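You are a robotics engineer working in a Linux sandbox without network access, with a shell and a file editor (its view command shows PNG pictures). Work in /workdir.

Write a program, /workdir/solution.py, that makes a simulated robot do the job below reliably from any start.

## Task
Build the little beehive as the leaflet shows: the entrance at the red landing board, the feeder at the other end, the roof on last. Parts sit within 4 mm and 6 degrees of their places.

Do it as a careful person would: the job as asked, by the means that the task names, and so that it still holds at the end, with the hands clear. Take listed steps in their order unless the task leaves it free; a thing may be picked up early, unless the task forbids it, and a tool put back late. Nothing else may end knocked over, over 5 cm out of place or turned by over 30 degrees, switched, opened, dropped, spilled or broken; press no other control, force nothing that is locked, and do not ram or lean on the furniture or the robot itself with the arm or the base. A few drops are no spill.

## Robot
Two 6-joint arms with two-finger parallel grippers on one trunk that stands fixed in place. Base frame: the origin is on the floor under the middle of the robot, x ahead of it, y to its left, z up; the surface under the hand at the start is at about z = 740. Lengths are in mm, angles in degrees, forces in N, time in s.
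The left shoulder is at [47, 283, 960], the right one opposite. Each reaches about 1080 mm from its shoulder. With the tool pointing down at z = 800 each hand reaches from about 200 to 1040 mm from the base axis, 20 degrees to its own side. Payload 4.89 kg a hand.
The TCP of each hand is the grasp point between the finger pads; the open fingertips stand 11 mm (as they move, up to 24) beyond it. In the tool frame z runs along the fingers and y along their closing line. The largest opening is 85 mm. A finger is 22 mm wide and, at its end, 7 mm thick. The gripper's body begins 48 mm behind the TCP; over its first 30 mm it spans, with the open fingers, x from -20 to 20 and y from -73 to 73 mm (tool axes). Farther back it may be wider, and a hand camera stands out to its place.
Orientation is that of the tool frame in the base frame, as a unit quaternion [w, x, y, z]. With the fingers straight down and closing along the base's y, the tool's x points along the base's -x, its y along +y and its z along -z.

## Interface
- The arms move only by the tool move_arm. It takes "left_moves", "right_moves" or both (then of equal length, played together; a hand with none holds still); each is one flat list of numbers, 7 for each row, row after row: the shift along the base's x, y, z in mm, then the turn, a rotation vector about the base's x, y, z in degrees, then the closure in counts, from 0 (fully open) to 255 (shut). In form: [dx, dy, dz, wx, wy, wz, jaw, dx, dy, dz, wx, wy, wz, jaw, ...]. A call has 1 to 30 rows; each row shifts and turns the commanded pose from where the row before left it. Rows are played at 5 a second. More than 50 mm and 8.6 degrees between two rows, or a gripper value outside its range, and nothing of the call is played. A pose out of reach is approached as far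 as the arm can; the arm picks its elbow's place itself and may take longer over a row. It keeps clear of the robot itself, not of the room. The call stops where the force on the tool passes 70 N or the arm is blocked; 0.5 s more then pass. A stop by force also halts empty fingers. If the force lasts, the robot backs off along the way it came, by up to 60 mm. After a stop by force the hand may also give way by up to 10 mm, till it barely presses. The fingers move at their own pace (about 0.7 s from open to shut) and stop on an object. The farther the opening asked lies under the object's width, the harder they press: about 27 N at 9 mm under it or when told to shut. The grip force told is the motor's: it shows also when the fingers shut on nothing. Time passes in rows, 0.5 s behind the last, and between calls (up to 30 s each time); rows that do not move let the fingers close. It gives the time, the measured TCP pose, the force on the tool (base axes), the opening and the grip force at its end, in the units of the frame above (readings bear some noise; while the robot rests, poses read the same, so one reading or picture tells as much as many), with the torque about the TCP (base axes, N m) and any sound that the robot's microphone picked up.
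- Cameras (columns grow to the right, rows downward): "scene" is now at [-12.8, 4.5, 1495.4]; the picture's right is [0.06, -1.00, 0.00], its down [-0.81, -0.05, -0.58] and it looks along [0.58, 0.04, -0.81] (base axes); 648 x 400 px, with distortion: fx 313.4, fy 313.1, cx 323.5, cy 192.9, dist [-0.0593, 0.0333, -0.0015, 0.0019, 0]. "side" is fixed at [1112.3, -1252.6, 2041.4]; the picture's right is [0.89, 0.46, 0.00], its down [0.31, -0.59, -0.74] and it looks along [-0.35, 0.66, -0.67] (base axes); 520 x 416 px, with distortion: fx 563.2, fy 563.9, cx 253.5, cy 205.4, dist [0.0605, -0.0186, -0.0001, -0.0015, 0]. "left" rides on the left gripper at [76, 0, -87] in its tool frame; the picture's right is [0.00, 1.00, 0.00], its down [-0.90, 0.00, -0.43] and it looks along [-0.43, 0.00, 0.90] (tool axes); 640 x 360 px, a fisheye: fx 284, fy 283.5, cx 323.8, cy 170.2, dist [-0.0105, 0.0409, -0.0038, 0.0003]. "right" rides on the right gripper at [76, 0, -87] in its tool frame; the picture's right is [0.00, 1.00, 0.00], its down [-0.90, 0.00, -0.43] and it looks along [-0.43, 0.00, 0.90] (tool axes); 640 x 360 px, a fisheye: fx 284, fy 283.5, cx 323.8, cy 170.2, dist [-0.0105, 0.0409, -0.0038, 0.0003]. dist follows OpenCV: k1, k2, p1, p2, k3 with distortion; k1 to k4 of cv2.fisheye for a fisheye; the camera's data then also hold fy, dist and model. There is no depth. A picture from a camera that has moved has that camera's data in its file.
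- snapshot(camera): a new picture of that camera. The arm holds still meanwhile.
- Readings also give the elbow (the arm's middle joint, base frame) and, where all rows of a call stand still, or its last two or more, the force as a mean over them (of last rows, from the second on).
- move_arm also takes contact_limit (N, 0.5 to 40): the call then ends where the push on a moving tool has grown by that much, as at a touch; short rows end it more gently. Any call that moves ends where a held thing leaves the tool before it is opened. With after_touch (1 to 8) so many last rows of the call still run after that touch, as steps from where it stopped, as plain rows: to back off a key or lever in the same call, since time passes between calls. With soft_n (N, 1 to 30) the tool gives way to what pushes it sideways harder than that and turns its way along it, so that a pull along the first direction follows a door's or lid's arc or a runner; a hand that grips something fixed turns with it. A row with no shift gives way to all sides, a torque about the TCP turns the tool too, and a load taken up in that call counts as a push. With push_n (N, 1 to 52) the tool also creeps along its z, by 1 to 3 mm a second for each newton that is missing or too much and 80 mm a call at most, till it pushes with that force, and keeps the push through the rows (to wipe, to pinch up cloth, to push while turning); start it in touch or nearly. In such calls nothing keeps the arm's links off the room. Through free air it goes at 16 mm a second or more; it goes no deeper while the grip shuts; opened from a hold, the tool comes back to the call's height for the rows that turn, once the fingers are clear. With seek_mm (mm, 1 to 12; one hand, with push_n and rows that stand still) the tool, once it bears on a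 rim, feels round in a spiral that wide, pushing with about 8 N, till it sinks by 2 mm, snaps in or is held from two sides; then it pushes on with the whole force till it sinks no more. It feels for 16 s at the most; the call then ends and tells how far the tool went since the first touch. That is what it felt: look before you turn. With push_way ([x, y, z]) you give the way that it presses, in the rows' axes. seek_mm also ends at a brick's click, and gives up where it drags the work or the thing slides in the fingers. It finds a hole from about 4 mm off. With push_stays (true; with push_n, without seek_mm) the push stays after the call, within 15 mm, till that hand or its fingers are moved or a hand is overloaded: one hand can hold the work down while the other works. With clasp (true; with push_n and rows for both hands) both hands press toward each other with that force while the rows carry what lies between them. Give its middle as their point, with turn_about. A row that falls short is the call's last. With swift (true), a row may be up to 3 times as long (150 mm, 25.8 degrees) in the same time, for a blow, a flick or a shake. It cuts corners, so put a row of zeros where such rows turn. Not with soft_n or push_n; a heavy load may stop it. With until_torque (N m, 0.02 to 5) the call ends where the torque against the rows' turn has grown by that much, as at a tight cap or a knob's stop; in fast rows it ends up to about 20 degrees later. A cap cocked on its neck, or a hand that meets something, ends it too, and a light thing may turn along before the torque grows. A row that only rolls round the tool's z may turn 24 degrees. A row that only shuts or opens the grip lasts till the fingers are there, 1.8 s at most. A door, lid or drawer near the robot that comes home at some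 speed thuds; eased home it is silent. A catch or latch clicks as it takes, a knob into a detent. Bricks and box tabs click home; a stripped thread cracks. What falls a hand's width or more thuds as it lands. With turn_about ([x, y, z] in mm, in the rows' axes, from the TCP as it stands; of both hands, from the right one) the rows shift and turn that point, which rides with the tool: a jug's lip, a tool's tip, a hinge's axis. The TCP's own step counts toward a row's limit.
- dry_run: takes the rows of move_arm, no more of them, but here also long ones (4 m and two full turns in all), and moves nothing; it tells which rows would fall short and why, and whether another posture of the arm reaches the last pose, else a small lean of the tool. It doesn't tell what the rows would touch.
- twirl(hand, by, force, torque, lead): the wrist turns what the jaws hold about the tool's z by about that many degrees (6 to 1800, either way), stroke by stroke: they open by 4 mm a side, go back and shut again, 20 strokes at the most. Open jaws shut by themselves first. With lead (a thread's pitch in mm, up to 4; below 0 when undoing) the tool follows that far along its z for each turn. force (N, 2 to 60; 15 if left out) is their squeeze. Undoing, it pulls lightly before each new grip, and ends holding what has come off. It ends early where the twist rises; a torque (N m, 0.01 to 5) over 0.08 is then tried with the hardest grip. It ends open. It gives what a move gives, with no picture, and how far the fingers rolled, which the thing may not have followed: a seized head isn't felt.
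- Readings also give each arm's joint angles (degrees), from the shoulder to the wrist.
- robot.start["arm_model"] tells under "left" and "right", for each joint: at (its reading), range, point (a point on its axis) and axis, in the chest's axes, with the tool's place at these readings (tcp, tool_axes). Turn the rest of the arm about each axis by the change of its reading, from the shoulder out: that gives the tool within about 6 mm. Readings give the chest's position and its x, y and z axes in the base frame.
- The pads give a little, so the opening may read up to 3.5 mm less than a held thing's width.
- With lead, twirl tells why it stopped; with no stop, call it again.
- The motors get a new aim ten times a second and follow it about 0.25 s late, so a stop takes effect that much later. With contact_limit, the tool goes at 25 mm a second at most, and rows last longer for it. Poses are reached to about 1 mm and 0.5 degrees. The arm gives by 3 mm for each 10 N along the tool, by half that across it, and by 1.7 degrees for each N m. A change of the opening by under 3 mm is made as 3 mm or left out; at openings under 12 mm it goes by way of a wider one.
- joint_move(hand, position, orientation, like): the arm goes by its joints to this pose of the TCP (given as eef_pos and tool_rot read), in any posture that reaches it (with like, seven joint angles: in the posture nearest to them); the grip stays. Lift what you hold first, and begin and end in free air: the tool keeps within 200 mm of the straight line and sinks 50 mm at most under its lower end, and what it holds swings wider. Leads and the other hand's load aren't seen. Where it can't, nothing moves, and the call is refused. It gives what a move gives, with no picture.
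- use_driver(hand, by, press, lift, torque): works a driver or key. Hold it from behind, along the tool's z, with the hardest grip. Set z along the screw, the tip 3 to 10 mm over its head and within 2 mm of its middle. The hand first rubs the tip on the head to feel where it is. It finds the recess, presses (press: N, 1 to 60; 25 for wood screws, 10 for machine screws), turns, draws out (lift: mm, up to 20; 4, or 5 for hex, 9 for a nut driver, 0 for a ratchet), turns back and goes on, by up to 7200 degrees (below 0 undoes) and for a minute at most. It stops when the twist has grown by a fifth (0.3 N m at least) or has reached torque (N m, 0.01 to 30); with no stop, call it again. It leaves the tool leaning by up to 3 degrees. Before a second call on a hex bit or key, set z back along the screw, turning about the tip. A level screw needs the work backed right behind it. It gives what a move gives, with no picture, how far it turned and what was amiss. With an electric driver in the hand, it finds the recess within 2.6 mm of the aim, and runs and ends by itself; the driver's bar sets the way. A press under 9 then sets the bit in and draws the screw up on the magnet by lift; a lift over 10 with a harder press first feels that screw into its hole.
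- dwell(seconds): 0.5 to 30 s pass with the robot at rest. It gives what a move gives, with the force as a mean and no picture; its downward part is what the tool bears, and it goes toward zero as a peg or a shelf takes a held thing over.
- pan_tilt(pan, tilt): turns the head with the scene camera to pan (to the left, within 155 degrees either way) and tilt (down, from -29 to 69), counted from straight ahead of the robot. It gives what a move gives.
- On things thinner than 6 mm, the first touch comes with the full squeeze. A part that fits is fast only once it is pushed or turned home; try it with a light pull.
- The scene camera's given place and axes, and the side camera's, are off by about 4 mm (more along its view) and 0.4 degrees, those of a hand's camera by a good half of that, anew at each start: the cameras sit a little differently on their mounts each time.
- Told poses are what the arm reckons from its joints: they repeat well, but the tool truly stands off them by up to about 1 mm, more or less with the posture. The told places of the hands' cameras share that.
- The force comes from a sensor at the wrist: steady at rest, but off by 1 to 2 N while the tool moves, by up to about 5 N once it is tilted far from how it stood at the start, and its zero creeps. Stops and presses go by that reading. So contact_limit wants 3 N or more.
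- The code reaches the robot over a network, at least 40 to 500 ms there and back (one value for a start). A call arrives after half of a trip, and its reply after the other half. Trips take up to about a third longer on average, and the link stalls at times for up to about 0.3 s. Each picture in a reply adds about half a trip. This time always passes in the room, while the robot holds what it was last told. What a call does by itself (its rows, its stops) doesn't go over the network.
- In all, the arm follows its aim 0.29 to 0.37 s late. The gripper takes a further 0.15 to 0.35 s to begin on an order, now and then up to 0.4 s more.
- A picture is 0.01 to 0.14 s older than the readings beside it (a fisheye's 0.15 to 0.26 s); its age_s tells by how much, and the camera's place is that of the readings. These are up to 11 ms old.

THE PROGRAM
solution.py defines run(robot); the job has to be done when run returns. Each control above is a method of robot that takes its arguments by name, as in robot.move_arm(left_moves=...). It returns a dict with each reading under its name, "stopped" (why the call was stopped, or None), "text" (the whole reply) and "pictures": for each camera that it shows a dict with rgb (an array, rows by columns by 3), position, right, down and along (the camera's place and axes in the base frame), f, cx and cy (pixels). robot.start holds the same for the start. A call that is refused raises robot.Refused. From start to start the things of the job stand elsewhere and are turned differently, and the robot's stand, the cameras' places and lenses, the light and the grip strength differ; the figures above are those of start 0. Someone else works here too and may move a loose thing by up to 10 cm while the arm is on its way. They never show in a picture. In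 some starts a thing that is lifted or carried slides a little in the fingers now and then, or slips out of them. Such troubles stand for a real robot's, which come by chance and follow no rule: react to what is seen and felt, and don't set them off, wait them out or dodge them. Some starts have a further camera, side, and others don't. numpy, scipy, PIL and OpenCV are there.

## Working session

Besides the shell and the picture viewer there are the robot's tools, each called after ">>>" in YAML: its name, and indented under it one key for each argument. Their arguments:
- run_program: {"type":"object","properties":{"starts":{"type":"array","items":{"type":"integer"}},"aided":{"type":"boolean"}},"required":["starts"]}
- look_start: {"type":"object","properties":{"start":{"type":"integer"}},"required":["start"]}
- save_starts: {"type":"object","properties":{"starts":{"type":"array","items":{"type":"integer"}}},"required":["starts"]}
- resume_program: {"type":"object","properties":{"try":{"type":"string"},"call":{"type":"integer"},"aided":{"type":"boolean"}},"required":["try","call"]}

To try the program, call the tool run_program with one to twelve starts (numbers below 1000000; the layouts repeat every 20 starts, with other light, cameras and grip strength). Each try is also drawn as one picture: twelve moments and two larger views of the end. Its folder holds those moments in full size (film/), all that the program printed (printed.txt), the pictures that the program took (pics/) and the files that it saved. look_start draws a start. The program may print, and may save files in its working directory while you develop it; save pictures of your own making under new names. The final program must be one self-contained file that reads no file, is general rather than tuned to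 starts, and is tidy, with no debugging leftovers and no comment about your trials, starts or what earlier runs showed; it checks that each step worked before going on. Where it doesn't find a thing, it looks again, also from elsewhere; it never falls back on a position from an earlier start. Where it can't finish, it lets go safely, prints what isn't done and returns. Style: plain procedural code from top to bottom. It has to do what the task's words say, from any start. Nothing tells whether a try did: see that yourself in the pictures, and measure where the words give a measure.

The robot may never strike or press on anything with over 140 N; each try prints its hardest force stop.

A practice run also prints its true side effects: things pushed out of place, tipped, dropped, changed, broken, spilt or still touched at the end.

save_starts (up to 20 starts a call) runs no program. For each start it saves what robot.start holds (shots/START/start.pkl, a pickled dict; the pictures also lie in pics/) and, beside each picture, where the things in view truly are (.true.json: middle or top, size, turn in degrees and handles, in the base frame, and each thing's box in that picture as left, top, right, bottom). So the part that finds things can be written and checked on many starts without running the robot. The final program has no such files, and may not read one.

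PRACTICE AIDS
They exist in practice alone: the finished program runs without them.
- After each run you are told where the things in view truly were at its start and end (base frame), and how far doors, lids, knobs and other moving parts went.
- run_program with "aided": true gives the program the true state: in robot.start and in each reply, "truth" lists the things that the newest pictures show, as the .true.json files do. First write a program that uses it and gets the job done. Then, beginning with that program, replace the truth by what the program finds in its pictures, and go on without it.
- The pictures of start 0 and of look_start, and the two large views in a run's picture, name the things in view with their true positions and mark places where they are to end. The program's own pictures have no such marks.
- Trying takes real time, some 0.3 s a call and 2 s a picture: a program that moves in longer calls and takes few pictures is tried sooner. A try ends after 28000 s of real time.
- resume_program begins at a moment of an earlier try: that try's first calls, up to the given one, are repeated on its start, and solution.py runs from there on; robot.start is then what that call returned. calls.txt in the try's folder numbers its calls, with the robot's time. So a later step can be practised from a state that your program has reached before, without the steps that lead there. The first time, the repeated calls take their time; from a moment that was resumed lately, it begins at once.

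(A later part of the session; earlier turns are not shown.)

```bash
cd /workdir && wc -l src/*.py && cat src/00_head.py src/10_geometry.py src/20_models.py
```

```text
   12 src/00_head.py
  148 src/10_geometry.py
  102 src/20_models.py
   62 src/30_camera.py
  165 src/40_fit.py
  108 src/50_find.py
  170 src/55_identify.py
  225 src/60_motion.py
  161 src/70_plan.py
  171 src/75_survey.py
  275 src/80_job.py
 1599 total
"""Builds the little beehive of the leaflet.

The robot surveys the bench with its hand cameras, calibrates them on the floor board and
then fits the parts in the leaflet's order. Each part is found by its colour and outline,
measured again in the fingers, lowered under a force limit and checked in a picture.
Poses are 4 x 4 matrices in the base frame; lengths are in mm, angles in degrees.
"""
import cv2
import numpy as np
from scipy.spatial.transform import Rotation, Slerp


# ---------------------------------------------------------------- geometry

def vec(*values):
    return np.array(values, float)


def unit(v):
    return v / np.linalg.norm(v)


def shift(x=0.0, y=0.0, z=0.0):
    pose = np.eye(4)
    pose[:3, 3] = x, y, z
    return pose


def turn(x=0.0, y=0.0, z=0.0):
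    """The pose that turns by this rotation vector, in degrees."""
    pose = np.eye(4)
    pose[:3, :3] = cv2.Rodrigues(np.radians(vec(x, y, z)))[0]
    return pose


def inv(pose):
    return np.linalg.inv(pose)


def apply(pose, points):
    return np.asarray(points, float) @ pose[:3, :3].T + pose[:3, 3]


def nudge(step):
    """The pose of a small step: three shifts in mm, three turns in degrees."""
    return shift(*step[:3]) @ turn(*step[3:])


def step_of(pose):
    return np.r_[pose[:3, 3], Rotation.from_matrix(pose[:3, :3]).as_rotvec(degrees=True)]


def distance(pose, other):
    return np.linalg.norm(pose[:3, 3] - other[:3, 3])


def yaw_of(pose):
    return np.degrees(np.arctan2(pose[1, 0], pose[0, 0]))


def lean_of(pose):
    return np.degrees(np.arccos(np.clip(pose[2, 2], -1, 1)))


def upright(pose):
    return shift(*pose[:3, 3]) @ turn(z=yaw_of(pose))


def wrap(angle):
    return (angle + 180) % 360 - 180


def box(x0, x1, y0, y1, z0, z1):
    return [sorted((x0, x1)), sorted((y0, y1)), sorted((z0, z1))]


def slab(width, depth, z0, z1, x=0.0, y=0.0):
    return box(x - width / 2, x + width / 2, y - depth / 2, y + depth / 2, z0, z1)


def depth_outside(boxes, points):
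    """How far each point lies from the nearest box; below 0 inside one."""
    gap = np.maximum(boxes[:, :, 0] - points[:, None], points[:, None] - boxes[:, :, 1])
    return (np.linalg.norm(np.maximum(gap, 0), axis=2) + np.minimum(gap.max(2), 0)).min(1)


def first_hit(boxes, starts, rays):
    """How far each ray goes until it enters a box; infinite if it meets none."""
    rays = np.where(np.abs(rays) < 1e-9, 1e-9, rays)[..., None, :]
    near = (boxes[:, :, 0] + 0.1 - starts[..., None, :]) / rays
    far = (boxes[:, :, 1] - 0.1 - starts[..., None, :]) / rays
    enter = np.maximum(np.minimum(near, far).max(-1), 0)
    return np.where(enter < np.maximum(near, far).min(-1), enter, np.inf).min(-1)


def separation(pose, boxes, other_pose, other_boxes, sweep):
    """The least gap between two sets of boxes while the first moves by the sweep; below 0 if they overlap."""
    own, other = pose[:3, :3].T, other_pose[:3, :3].T
    axes = np.vstack([own, other, np.cross(np.vstack([own, sweep])[:, None], np.vstack([own, other])).reshape(-1, 3)])
    length = np.linalg.norm(axes, axis=1)
    axes = (axes[length > 0.02] / length[length > 0.02, None]).T
    middles = (apply(pose, boxes.mean(2)) + sweep / 2) @ axes
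    radii = np.ptp(boxes, axis=2) @ np.abs(own @ axes) / 2 + np.abs(sweep @ axes) / 2
    other_middles = apply(other_pose, other_boxes.mean(2)) @ axes
    other_radii = np.ptp(other_boxes, axis=2) @ np.abs(other @ axes) / 2
    return (np.abs(middles[:, None] - other_middles) - radii[:, None] - other_radii).max(2).min()


def line(a, b, spacing=2.5):
    """Rows of point and direction along a straight edge."""
    a, b = vec(*a), vec(*b)
    length = np.linalg.norm(b - a)
    count = int(np.clip(round(length / spacing), 1, 8 + length / 8))
    along = (np.arange(count) + 0.5) / count
    if length > 6:
        along = (1 + along * (length - 2)) / length
    return np.c_[a + along[:, None] * (b - a), np.tile((b - a) / length, (count, 1))]


def outline(width, depth, z, x=0.0, y=0.0, spacing=2.5):
    corners = [(x + i * width / 2, y + j * depth / 2, z) for i, j in ((1, 1), (-1, 1), (-1, -1), (1, -1))]
    return np.vstack([line(corners[i - 1], corners[i], spacing) for i in range(4)])


def circle(radius, z, x=0.0, y=0.0):
    a = np.linspace(0, 2 * np.pi, int(8 + 2 * radius), endpoint=False)
    return np.c_[x + radius * np.cos(a), y + radius * np.sin(a), z + 0 * a, -np.sin(a), np.cos(a), 0 * a]


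def box_edges(boxes):
    """Samples of the convex edges of a union of boxes."""
    found = []
    for limits in boxes:
        for axis in range(3):
            a, b = (axis + 1) % 3, (axis + 2) % 3
            for i, j in ((0, 0), (0, 1), (1, 0), (1, 1)):
                ends = limits.T.copy()
                ends[:, a], ends[:, b] = limits[a, i], limits[b, j]
                edge = line(*ends)
                filled = 0
                for da, db in ((1, 1), (1, -1), (-1, 1), (-1, -1)):
                    probe = edge[:, :3].copy()
                    probe[:, a] += 0.2 * da
                    probe[:, b] += 0.2 * db
                    filled = filled + (depth_outside(boxes, probe) <= 0)
                found.append(edge[filled == 1])
    return np.vstack(found)


def disc(radius, z0, z1):
    """Boxes that together come close to an upright cylinder."""
    return [slab(2 * radius * a, 2 * radius * b, z0, z1) for a, b in ((0.97, 0.45), (0.77, 0.77), (0.45, 0.97))]


def shape(boxes, marks=(), plain=()):
    """A model: boxes with their edges, further edges (marks), and boxes without edges (plain)."""
    edges = [box_edges(np.array(boxes, float))] if len(boxes) else []
    return {"boxes": np.array(list(boxes) + list(plain), float), "edges": np.vstack([np.zeros((0, 6))] + edges + list(marks))}


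# ---------------------------------------------------------------- the kit and the hand
# The hive's frame lies on the floor board, midway between the mortises, x toward the entrance.
# Each part's frame lies at the middle of its foot, x along its length and z up.

FLOOR_HEIGHT = 24.0
HALF_LENGTH, HALF_WIDTH = 118.0, 67.0  # from the hive's middle to a post's
WALL_HEIGHT = 110.0
NOTCHES = (-90.0, -54.0, -18.0, 18.0, 54.0, 90.0)
NOTCH_DEPTH = 9.5
CORNERS = ((1, 1), (-1, 1), (-1, -1), (1, -1))
MORTISES = [outline(14.6, 14.6, 0, i * HALF_LENGTH, j * HALF_WIDTH, 1.5) for i, j in CORNERS]

RAILS = [box(s * 20, s * 32, -15, -11, 0, 32) for s in (-1, 1)] + [box(s * 26, s * 32, -11, -5, 0, 32) for s in (-1, 1)]
END_WALL_RACK, SIDE_WALL_RACK = ([slab(length, 46, -8, 0)] + [slab(16, 8, 0, 24, i * peg, j * 10) for i, j in CORNERS]
                                 for length, peg in ((140, 46), (278, 97)))
POST_SLOTS = (-33.0, -91.0, -149.0, -207.0)  # from the slide's holder

MODELS = {
    "floor": shape([], MORTISES + [outline(305.5, 174, 0, 14.75), outline(26.5, 169, 0, 153.1)],
                   [slab(305.5, 174, -FLOOR_HEIGHT, 0, 14.75)]),
    "landing board": shape([slab(26.5, 169, -1, 0)]),
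    "post": shape([box(-8, 14, -8, 14, 0, 110), box(-14, -8, 5.5, 14, 0, 110), box(5.5, 14, -14, -8, 0, 110),
                   box(-14, -5.5, -14, -5.5, 0, 110)], plain=[slab(14, 14, -16, 0), slab(7, 7, 110, 119)]),
    "post's ends": shape([slab(14, 14, -16, 0)], [circle(4, 119)], [slab(28, 28, 0, 110)]),
    "side wall": shape([slab(219, 10, 0, WALL_HEIGHT - NOTCH_DEPTH)]
                       + [slab(18.3, 10, 0, WALL_HEIGHT, x) for x in (-72, -36, 0, 36, 72)]
                       + [box(s * 98.8, s * 109.5, -5, 5, 0, WALL_HEIGHT) for s in (-1, 1)]),
    "plain wall": shape([slab(117, 10, 0, WALL_HEIGHT)]),
    "entrance wall": shape([slab(117, 10, 11, WALL_HEIGHT)]
                           + [box(s * 17, s * 58.5, -5, 5, 0, 11) for s in (-1, 1)] + RAILS),
    "rails": shape(RAILS, plain=[slab(117, 10, 0, WALL_HEIGHT)]),
    "notch": shape([], [line(a, b) for y in (-5, 5) for a, b in (((-17, y, 0), (-17, y, 11)), ((-17, y, 11), (17, y, 11)),
                                                               ((17, y, 11), (17, y, 0)))], [slab(117, 10, 11, WALL_HEIGHT)]),
    "slide": shape([slab(50, 4.5, 0, 46), box(-7, 7, -19.5, -2, 26.5, 46)]),
    "feeder": shape([slab(102, 3, 0, 94, 0, s * 10.5) for s in (-1, 1)] + [slab(3, 24, 0, 94, s * 49.5) for s in (-1, 1)]
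                    + [slab(102, 24, 0, 3)] + [box(s * 51, s * 72, -8, 8, 85, 94) for s in (-1, 1)]),
    "frame": shape([slab(144, 16, 83, 92)],
                   plain=[slab(102, 12, 0, 6), slab(89, 2, 6, 83)] + [slab(7, 15, 6, 83, s * 47.5) for s in (-1, 1)]),
    "crown board": shape([slab(264, 162, 0, 8)] + [slab(264, 8, 8, 24, 0, s * 77) for s in (-1, 1)]
                         + [slab(8, 162, 8, 24, s * 128) for s in (-1, 1)]
                         + [slab(14, 146, 8, 24, s * 52) for s in (-1, 1)], [circle(15.2, 8)]),
    "cork": shape([], [circle(18.9, 21.2), circle(18.9, 8.8)], disc(18, 9, 21) + disc(14, 0, 9)),
    "roof": shape([slab(281.5, 179.5, 0, 36.5), slab(120, 20, 36.5, 58.5)]),
    "post rack": shape([box(s * 3, s * 11, -24, 24, 0, 20) for s in (-1, 1)],
                       [outline(14.6, 14.6, 0, x, 0, 1.5) for x in POST_SLOTS] + [outline(261, 48, 0, -102.5)],
                       [slab(261, 48, -18, 0, -102.5)]),
    "rack": shape([]),
    "leaflet": shape([slab(421, 2, 0, 297)]),
    "leaflet's foot": shape([], [line((-210, -1, 0), (210, -1, 0))], [slab(421, 2, 0, 30)]),
    "shoulder": shape([], plain=[box(-200, 60, -60, 60, -60, 250)]),
    "table": shape([], plain=[slab(3000, 3000, -40, 0)]),
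}

# For each kind of part: how many there are, its colour, the heights of its foot over the table in its rack
# or standing free, and the rack's boxes around it.
KINDS = {
    "post": (4, "wood", (18,), []),
    "plain wall": (1, "yellow", (8,), END_WALL_RACK),
    "entrance wall": (1, "yellow", (8,), END_WALL_RACK),
    "side wall": (2, "blue", (8,), SIDE_WALL_RACK),
    "frame": (5, "wood", (14,), [slab(10, 108, -14, 91, s * 67) for s in (-1, 1)]),
    "feeder": (1, "green", (12, 0), []),
    "crown board": (1, "wood", (0,), []),
    "roof": (1, "grey", (0,), []),
    "cork": (1, "wood", (0,), []),
    "slide": (1, "red", (18,), []),
}

# Turns, across and along the part, by which it may lean or lie.
TILTS = {"post": ((13, 0), (28, 0), (78, 0), (90, 0), (102, 0)), "side wall": ((12, 0), (28, 0), (70, 0), (90, 0), (110, 0)),
         "plain wall": ((12, 0), (28, 0), (72, 0), (90, 0), (0, 14), (0, 28)), "slide": ((56.6, 0), (38, 0), (20, 0))}

HAND_BODY = ([box(-20, 20, -40, 40, -95, -54), box(-57, -30, -20, 20, -114, -70)] + disc(40, -200, -82)
             + disc(55, -300, -190))
HAND_CAMERA = [box(58, 94, -16, 16, -106, -72), box(30, 70, -12, 12, -114, -94)]


def tip_reach(opening):
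    """How far the fingertips stand beyond the TCP at this opening."""
    swing = 5.8 + opening / 2
    return -32.6 + np.sqrt(57.0 ** 2 - (swing - 12.0) ** 2)


def finger_boxes(opening):
    half, tip = opening / 2, tip_reach(opening)
    boxes = []
    for s in (-1, 1):
        boxes += [box(-11, 11, s * half, s * (half + 7.5), tip - 37.5, tip),
                  box(-11, 11, s * half, s * (half + 14), tip - 50, tip - 6.5),
                  box(-14, 14, s * half, s * (half + 32), tip - 55, tip - 36)]
        for part in np.linspace(0, 0.75, 4):
            inner = max(half * (1 - part - 0.25), min(half, 8))
            outer = (half + 32) + (part + 0.25) * (max(half + 32, 66) - half - 32)
            low = tip - 52
            boxes.append(box(-20, 20, s * inner, s * outer, low + (-75 - low) * (part + 0.25), low + (-75 - low) * part))
    return boxes


def hand_boxes(opening):
    return np.array(finger_boxes(opening) + HAND_BODY + HAND_CAMERA, float)
```

```bash
cd /workdir && cat src/30_camera.py src/40_fit.py
```

```text
# ---------------------------------------------------------------- cameras

CAMERA_ON_TOOL = shift(75.7, 0, -87) @ turn(z=90) @ turn(x=-25.5)
MOUNT = {"left": np.eye(4), "right": np.eye(4), "scene": np.eye(4)}  # corrections of the told camera poses
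GAINS = {"left": np.ones(3), "right": np.ones(3), "scene": np.ones(3)}  # corrections of the cameras' colour casts


def make_view(camera, picture, tcp=None, opening=85.0):
    """A picture made ready for measuring. A hand camera is placed by its tool, whose position is tcp."""
    axes = np.array([picture["right"], picture["down"], picture["along"]], float).T
    told, tool = shift(*picture["position"]), None
    told[:3, :3] = Rotation.from_matrix(axes).as_matrix()
    if tcp is not None:
        tool = told @ inv(CAMERA_ON_TOOL)
        tool[:3, 3] = tcp
        told = tool @ CAMERA_ON_TOOL
    rgb = cv2.GaussianBlur(picture["rgb"].astype(np.float32) / 255, (0, 0), 0.7)
    return {"camera": camera, "told": told, "tool": tool, "opening": opening, "rgb": rgb,
            "lab": cv2.cvtColor(rgb, cv2.COLOR_RGB2Lab) * np.float32([1, 1.3, 1.3]),
            "focal": vec(picture["f"], picture.get("fy", picture["f"])),
            "centre": vec(picture["cx"], picture["cy"]),
            "dist": vec(*picture["dist"]), "fisheye": picture["model"] == "fisheye"}


def eye_of(view):
    return view["told"] @ MOUNT[view["camera"]]


def to_pixels(view, points):
    """The pixels of points given in the camera's own frame."""
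    k = view["dist"]
    if view["fisheye"]:
        radius = np.hypot(points[..., 0], points[..., 1]) + 1e-9
        angle = np.arctan2(radius, points[..., 2])
        a2 = np.minimum(angle, 1.5) ** 2
        flat = points[..., :2] * (angle * (1 + a2 * (k[0] + a2 * (k[1] + a2 * (k[2] + a2 * k[3])))) / radius)[..., None]
    else:
        x, y = (points[..., i] / np.maximum(points[..., 2], 1.0) for i in (0, 1))
        r2 = np.minimum(x * x + y * y, 3.0)
        radial = 1 + r2 * (k[0] + r2 * (k[1] + r2 * k[4]))
        flat = np.stack([x * radial + 2 * k[2] * x * y + k[3] * (r2 + 2 * x * x),
                         y * radial + 2 * k[3] * x * y + k[2] * (r2 + 2 * y * y)], -1)
    return flat * view["focal"] + view["centre"]


def project(view, points):
    return to_pixels(view, apply(inv(eye_of(view)), points))


def in_picture(view, pixels, margin=4):
    size = vec(*view["rgb"].shape[1::-1])
    inside = ((pixels > margin) & (pixels < size - 1 - margin)).all(-1)
    if view["fisheye"]:
        inside &= np.linalg.norm(pixels - view["centre"], axis=-1) < 1.06 * view["focal"][0]
    return inside


def sample(image, pixels):
    maps = pixels.astype(np.float32)
    return cv2.remap(image, maps[..., 0], maps[..., 1], cv2.INTER_LINEAR)


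# ---------------------------------------------------------------- fitting models to the edges in pictures
# A thing is a dict with its kind, its model and its pose; while "hand" is set, the pose is in that tool's frame.

def make_thing(kind, pose):
    return {"kind": kind, "model": MODELS[kind], "pose": pose, "hand": None}


def pose_in(view, thing):
    return view["tool"] @ thing["pose"] if thing["hand"] else thing["pose"]


def hidden(view, points, things):
    """Which points the things or the hand's own fingers hide in this view."""
    eye = eye_of(view)[:3, 3]
    solids = [(pose_in(view, t), t["model"]["boxes"]) for t in things if t["hand"] in (None, view["camera"])]
    if view["tool"] is not None:
        fingers = np.array(finger_boxes(view["opening"]) + HAND_BODY[:1] + HAND_BODY[2:5], float)
        solids.append((view["tool"], fingers + vec(-0.7, 0.7)))
    length = np.linalg.norm(points - eye, axis=1)
    rays, covered = (points - eye) / length[:, None], np.zeros(len(points), bool)
    for pose, boxes in solids:
        start, turned = apply(inv(pose), eye), rays @ pose[:3, :3]
        bounds = np.array([[boxes[:, :, 0].min(0), boxes[:, :, 1].max(0)]]).transpose(0, 2, 1)
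        near = ~covered & (first_hit(bounds, start, turned) < length)
        covered[near] = first_hit(boxes, start, turned[near]) < length[near]
    return covered


def edge_profiles(view, thing, others, reach):
    """The thing's visible edge samples, with the picture's edge strength across each of them."""
    pose, edges = pose_in(view, thing), thing["model"]["edges"]
    points = apply(pose, edges[:, :3])
    pixels = project(view, points)
    along = project(view, points + edges[:, 3:] @ pose[:3, :3].T) - pixels
    scale = view["focal"][0] / np.linalg.norm(points - eye_of(view)[:3, 3], axis=1)
    keep = in_picture(view, pixels) & (np.linalg.norm(along, axis=1) > 0.25 * scale)
    keep[keep] = ~hidden(view, points[keep], [thing] + [t for t in others if t is not thing])
    if keep.sum() < 3:
        return None
    pixels, along = pixels[keep], along[keep] / np.linalg.norm(along[keep], axis=1, keepdims=True)
    normal = along[:, ::-1] * vec(-1, 1)
    across = np.arange(-reach - 1, reach + 1.1, 0.5)
    track = pixels[:, None] + across[None, :, None] * normal[:, None]
    colours = sum(sample(view["lab"], track + slip * along[:, None]) for slip in (-1.5, 0, 1.5)) / 3
    strength = np.linalg.norm(colours[:, 2:] - colours[:, :-2], axis=2)
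    return {"view": view, "thing": thing, "local": edges[keep, :3], "axis": np.abs(edges[keep, 3:]).argmax(1),
            "pixels": pixels, "normal": normal, "across": across[1:-1], "strength": strength}


def edge_peaks(seen):
    """The sub-pixel places and the weights of the maxima of edge strength."""
    strength = seen["strength"]
    before, middle, after = strength[:, :-2], strength[:, 1:-1], strength[:, 2:]
    is_peak = (middle > before) & (middle >= after)
    bend = np.minimum(before - 2 * middle + after, -1e-6)
    seen["place"] = seen["across"][1:-1] + np.where(is_peak, 0.25 * (before - after) / bend, 0)
    seen["weight"] = is_peak * middle ** 2 / (middle ** 2 + 2.0 ** 2) * middle / (middle + 4)


def edge_offsets(seen, pose, eye):
    pixels = to_pixels(seen["view"], apply(inv(eye) @ pose, seen["local"]))
    return ((pixels - seen["pixels"]) * seen["normal"]).sum(1)


def offset_slopes(seen, pivot=None):
    """How the edge samples move across their edges for a step of the thing about a pivot, or else of the camera."""
    pose, eye = pose_in(seen["view"], seen["thing"]), eye_of(seen["view"])
    steps = [nudge(0.05 * row) for row in np.eye(6)]
    if pivot is None:
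        return np.stack([edge_offsets(seen, pose, eye @ s) for s in steps], 1) / 0.05
    return np.stack([edge_offsets(seen, pose @ pivot @ s @ inv(pivot), eye) for s in steps], 1) / 0.05


def pull(seen, offsets, width):
    """For each sample, the way to its likeliest edge and the trust in it."""
    miss = seen["place"] - offsets[:, None]
    liking = seen["weight"] * np.exp(-0.5 * (miss / width) ** 2)
    best = liking.argmax(1)[:, None]
    return np.take_along_axis(miss, best, 1)[:, 0], np.take_along_axis(liking, best, 1)[:, 0]


def search_step(seens, spread, pivot):
    """The step, within about the spread, that lays the most samples on edges."""
    rng = np.random.default_rng(1)
    slopes = np.vstack([offset_slopes(s, pivot) for s in seens])
    place, weight = (np.vstack([s[key] for s in seens]) for key in ("place", "weight"))
    chosen = rng.permutation(len(slopes))[:500]
    slopes, place, weight = slopes[chosen], place[chosen], weight[chosen]
    across = seens[0]["across"]
    steps, rows = np.zeros((1, 6)), np.arange(len(slopes))
    for width, size, count in ((2.0, 1.0, 3000), (1.5, 0.3, 1500), (1.0, 0.12, 1000), (0.8, 0.05, 600)):
        table = (weight[:, None] * np.exp(-0.5 * ((place[:, None] - across[None, :, None]) / width) ** 2)).max(2)
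        table[:, [0, -1]] = 0
        steps = np.vstack([steps, steps[rng.integers(len(steps), size=count)] + rng.normal(size=(count, 6)) * spread * size])
        cells = np.clip(np.rint((steps @ slopes.T - across[0]) * 2).astype(int), 0, len(across) - 1)
        score = table[rows, cells].mean(1) - 0.004 * ((steps / spread) ** 2).sum(1)
        steps = steps[np.argsort(-score)[:max(1, count // 60)]]
    return steps[0]


def gather(views, thing, others, reach):
    seens = [s for s in (edge_profiles(view, thing, others, reach) for view in views) if s]
    for seen in seens:
        edge_peaks(seen)
    return seens


def fit(thing, views, spread, others=(), pivot=np.eye(4), search=True):
    """Moves the thing's pose onto the edges in the views. The spread tells how far off it may be, along and
    about the axes of the pivot, a frame on the thing. Gives for each visible sample how well it lies on an edge."""
    spread = np.maximum(vec(*spread), 1e-3)
    first = thing["pose"] @ pivot
    seens = gather(views, thing, others, 4)
    if seens and search:
        slopes = np.vstack([offset_slopes(s, pivot) for s in seens])
        reach = int(np.clip(2.5 * np.percentile(np.linalg.norm(slopes * spread, axis=1), 90), 4, 40))
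        thing["pose"] = first @ nudge(search_step(gather(views, thing, others, reach), spread, pivot)) @ inv(pivot)
    for width in (1.5, 1.0, 0.8):
        seens = gather(views, thing, others, 4)
        if not seens:
            return np.zeros(1)
        slopes = [offset_slopes(s, pivot) for s in seens]
        step, so_far = np.zeros(6), step_of(inv(first) @ thing["pose"] @ pivot)
        for _ in range(5):
            lhs, rhs = np.diag(spread ** -2), -(so_far + step) / spread ** 2
            for seen, slope in zip(seens, slopes):
                miss, trust = pull(seen, slope @ step, width)
                lhs, rhs = lhs + (slope.T * trust) @ slope, rhs + (slope.T * trust) @ miss
            step = step + np.linalg.solve(lhs, rhs)
        thing["pose"] = thing["pose"] @ pivot @ nudge(step) @ inv(pivot)
    return np.concatenate([pull(s, slope @ step, 0.8)[1] for s, slope in zip(seens, slopes)])


def calibrate(views, things, others=()):
    """Fits the things' poses and the hand cameras' mounts together."""
    hands = sorted({view["camera"] for view in views})
    spread = np.r_[np.tile([5, 5, 5, 0.5, 0.5, 0.5], len(hands)), np.tile([10, 10, 10, 0.05, 0.05, 5], len(things)),
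                   np.tile([0.3, 0.3, 0.3, 0.02, 0.02, 0.02], len(views))]
    slack = np.zeros((len(views), 6))  # each view's own error
    for width in (3.0, 2.0, 1.5, 1.0, 0.8, 0.8):
        terms = []
        for v, view in enumerate(views):
            for t, thing in enumerate(things):
                for seen in gather([view], thing, list(things) + list(others), 8):
                    slope = np.zeros((len(seen["local"]), len(spread) // 6, 6))
                    slope[:, hands.index(view["camera"])] = slope[:, v - len(views)] = offset_slopes(seen)
                    slope[:, len(hands) + t] = offset_slopes(seen, np.eye(4))
                    terms.append((seen, slope.reshape(len(slope), -1)))
        so_far = np.r_[np.ravel([step_of(MOUNT[h]) for h in hands]), np.zeros(6 * (len(things) + len(views)))]
        step = np.r_[np.zeros(6 * (len(hands) + len(things))), slack.ravel()]
        for _ in range(5):
            lhs, rhs = np.diag(spread ** -2), -(so_far + step) / spread ** 2
            for seen, slope in terms:
                miss, trust = pull(seen, slope @ step, width)
                lhs, rhs = lhs + (slope.T * trust) @ slope, rhs + (slope.T * trust) @ miss
            step = step + np.linalg.solve(lhs, rhs)
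        steps = step.reshape(-1, 6)
        slack = steps[-len(views):]
        for hand, change in zip(hands, steps):
            MOUNT[hand] = MOUNT[hand] @ nudge(change)
        for thing, change in zip(things, steps[len(hands):]):
            thing["pose"] = thing["pose"] @ nudge(change)
    return slack
```

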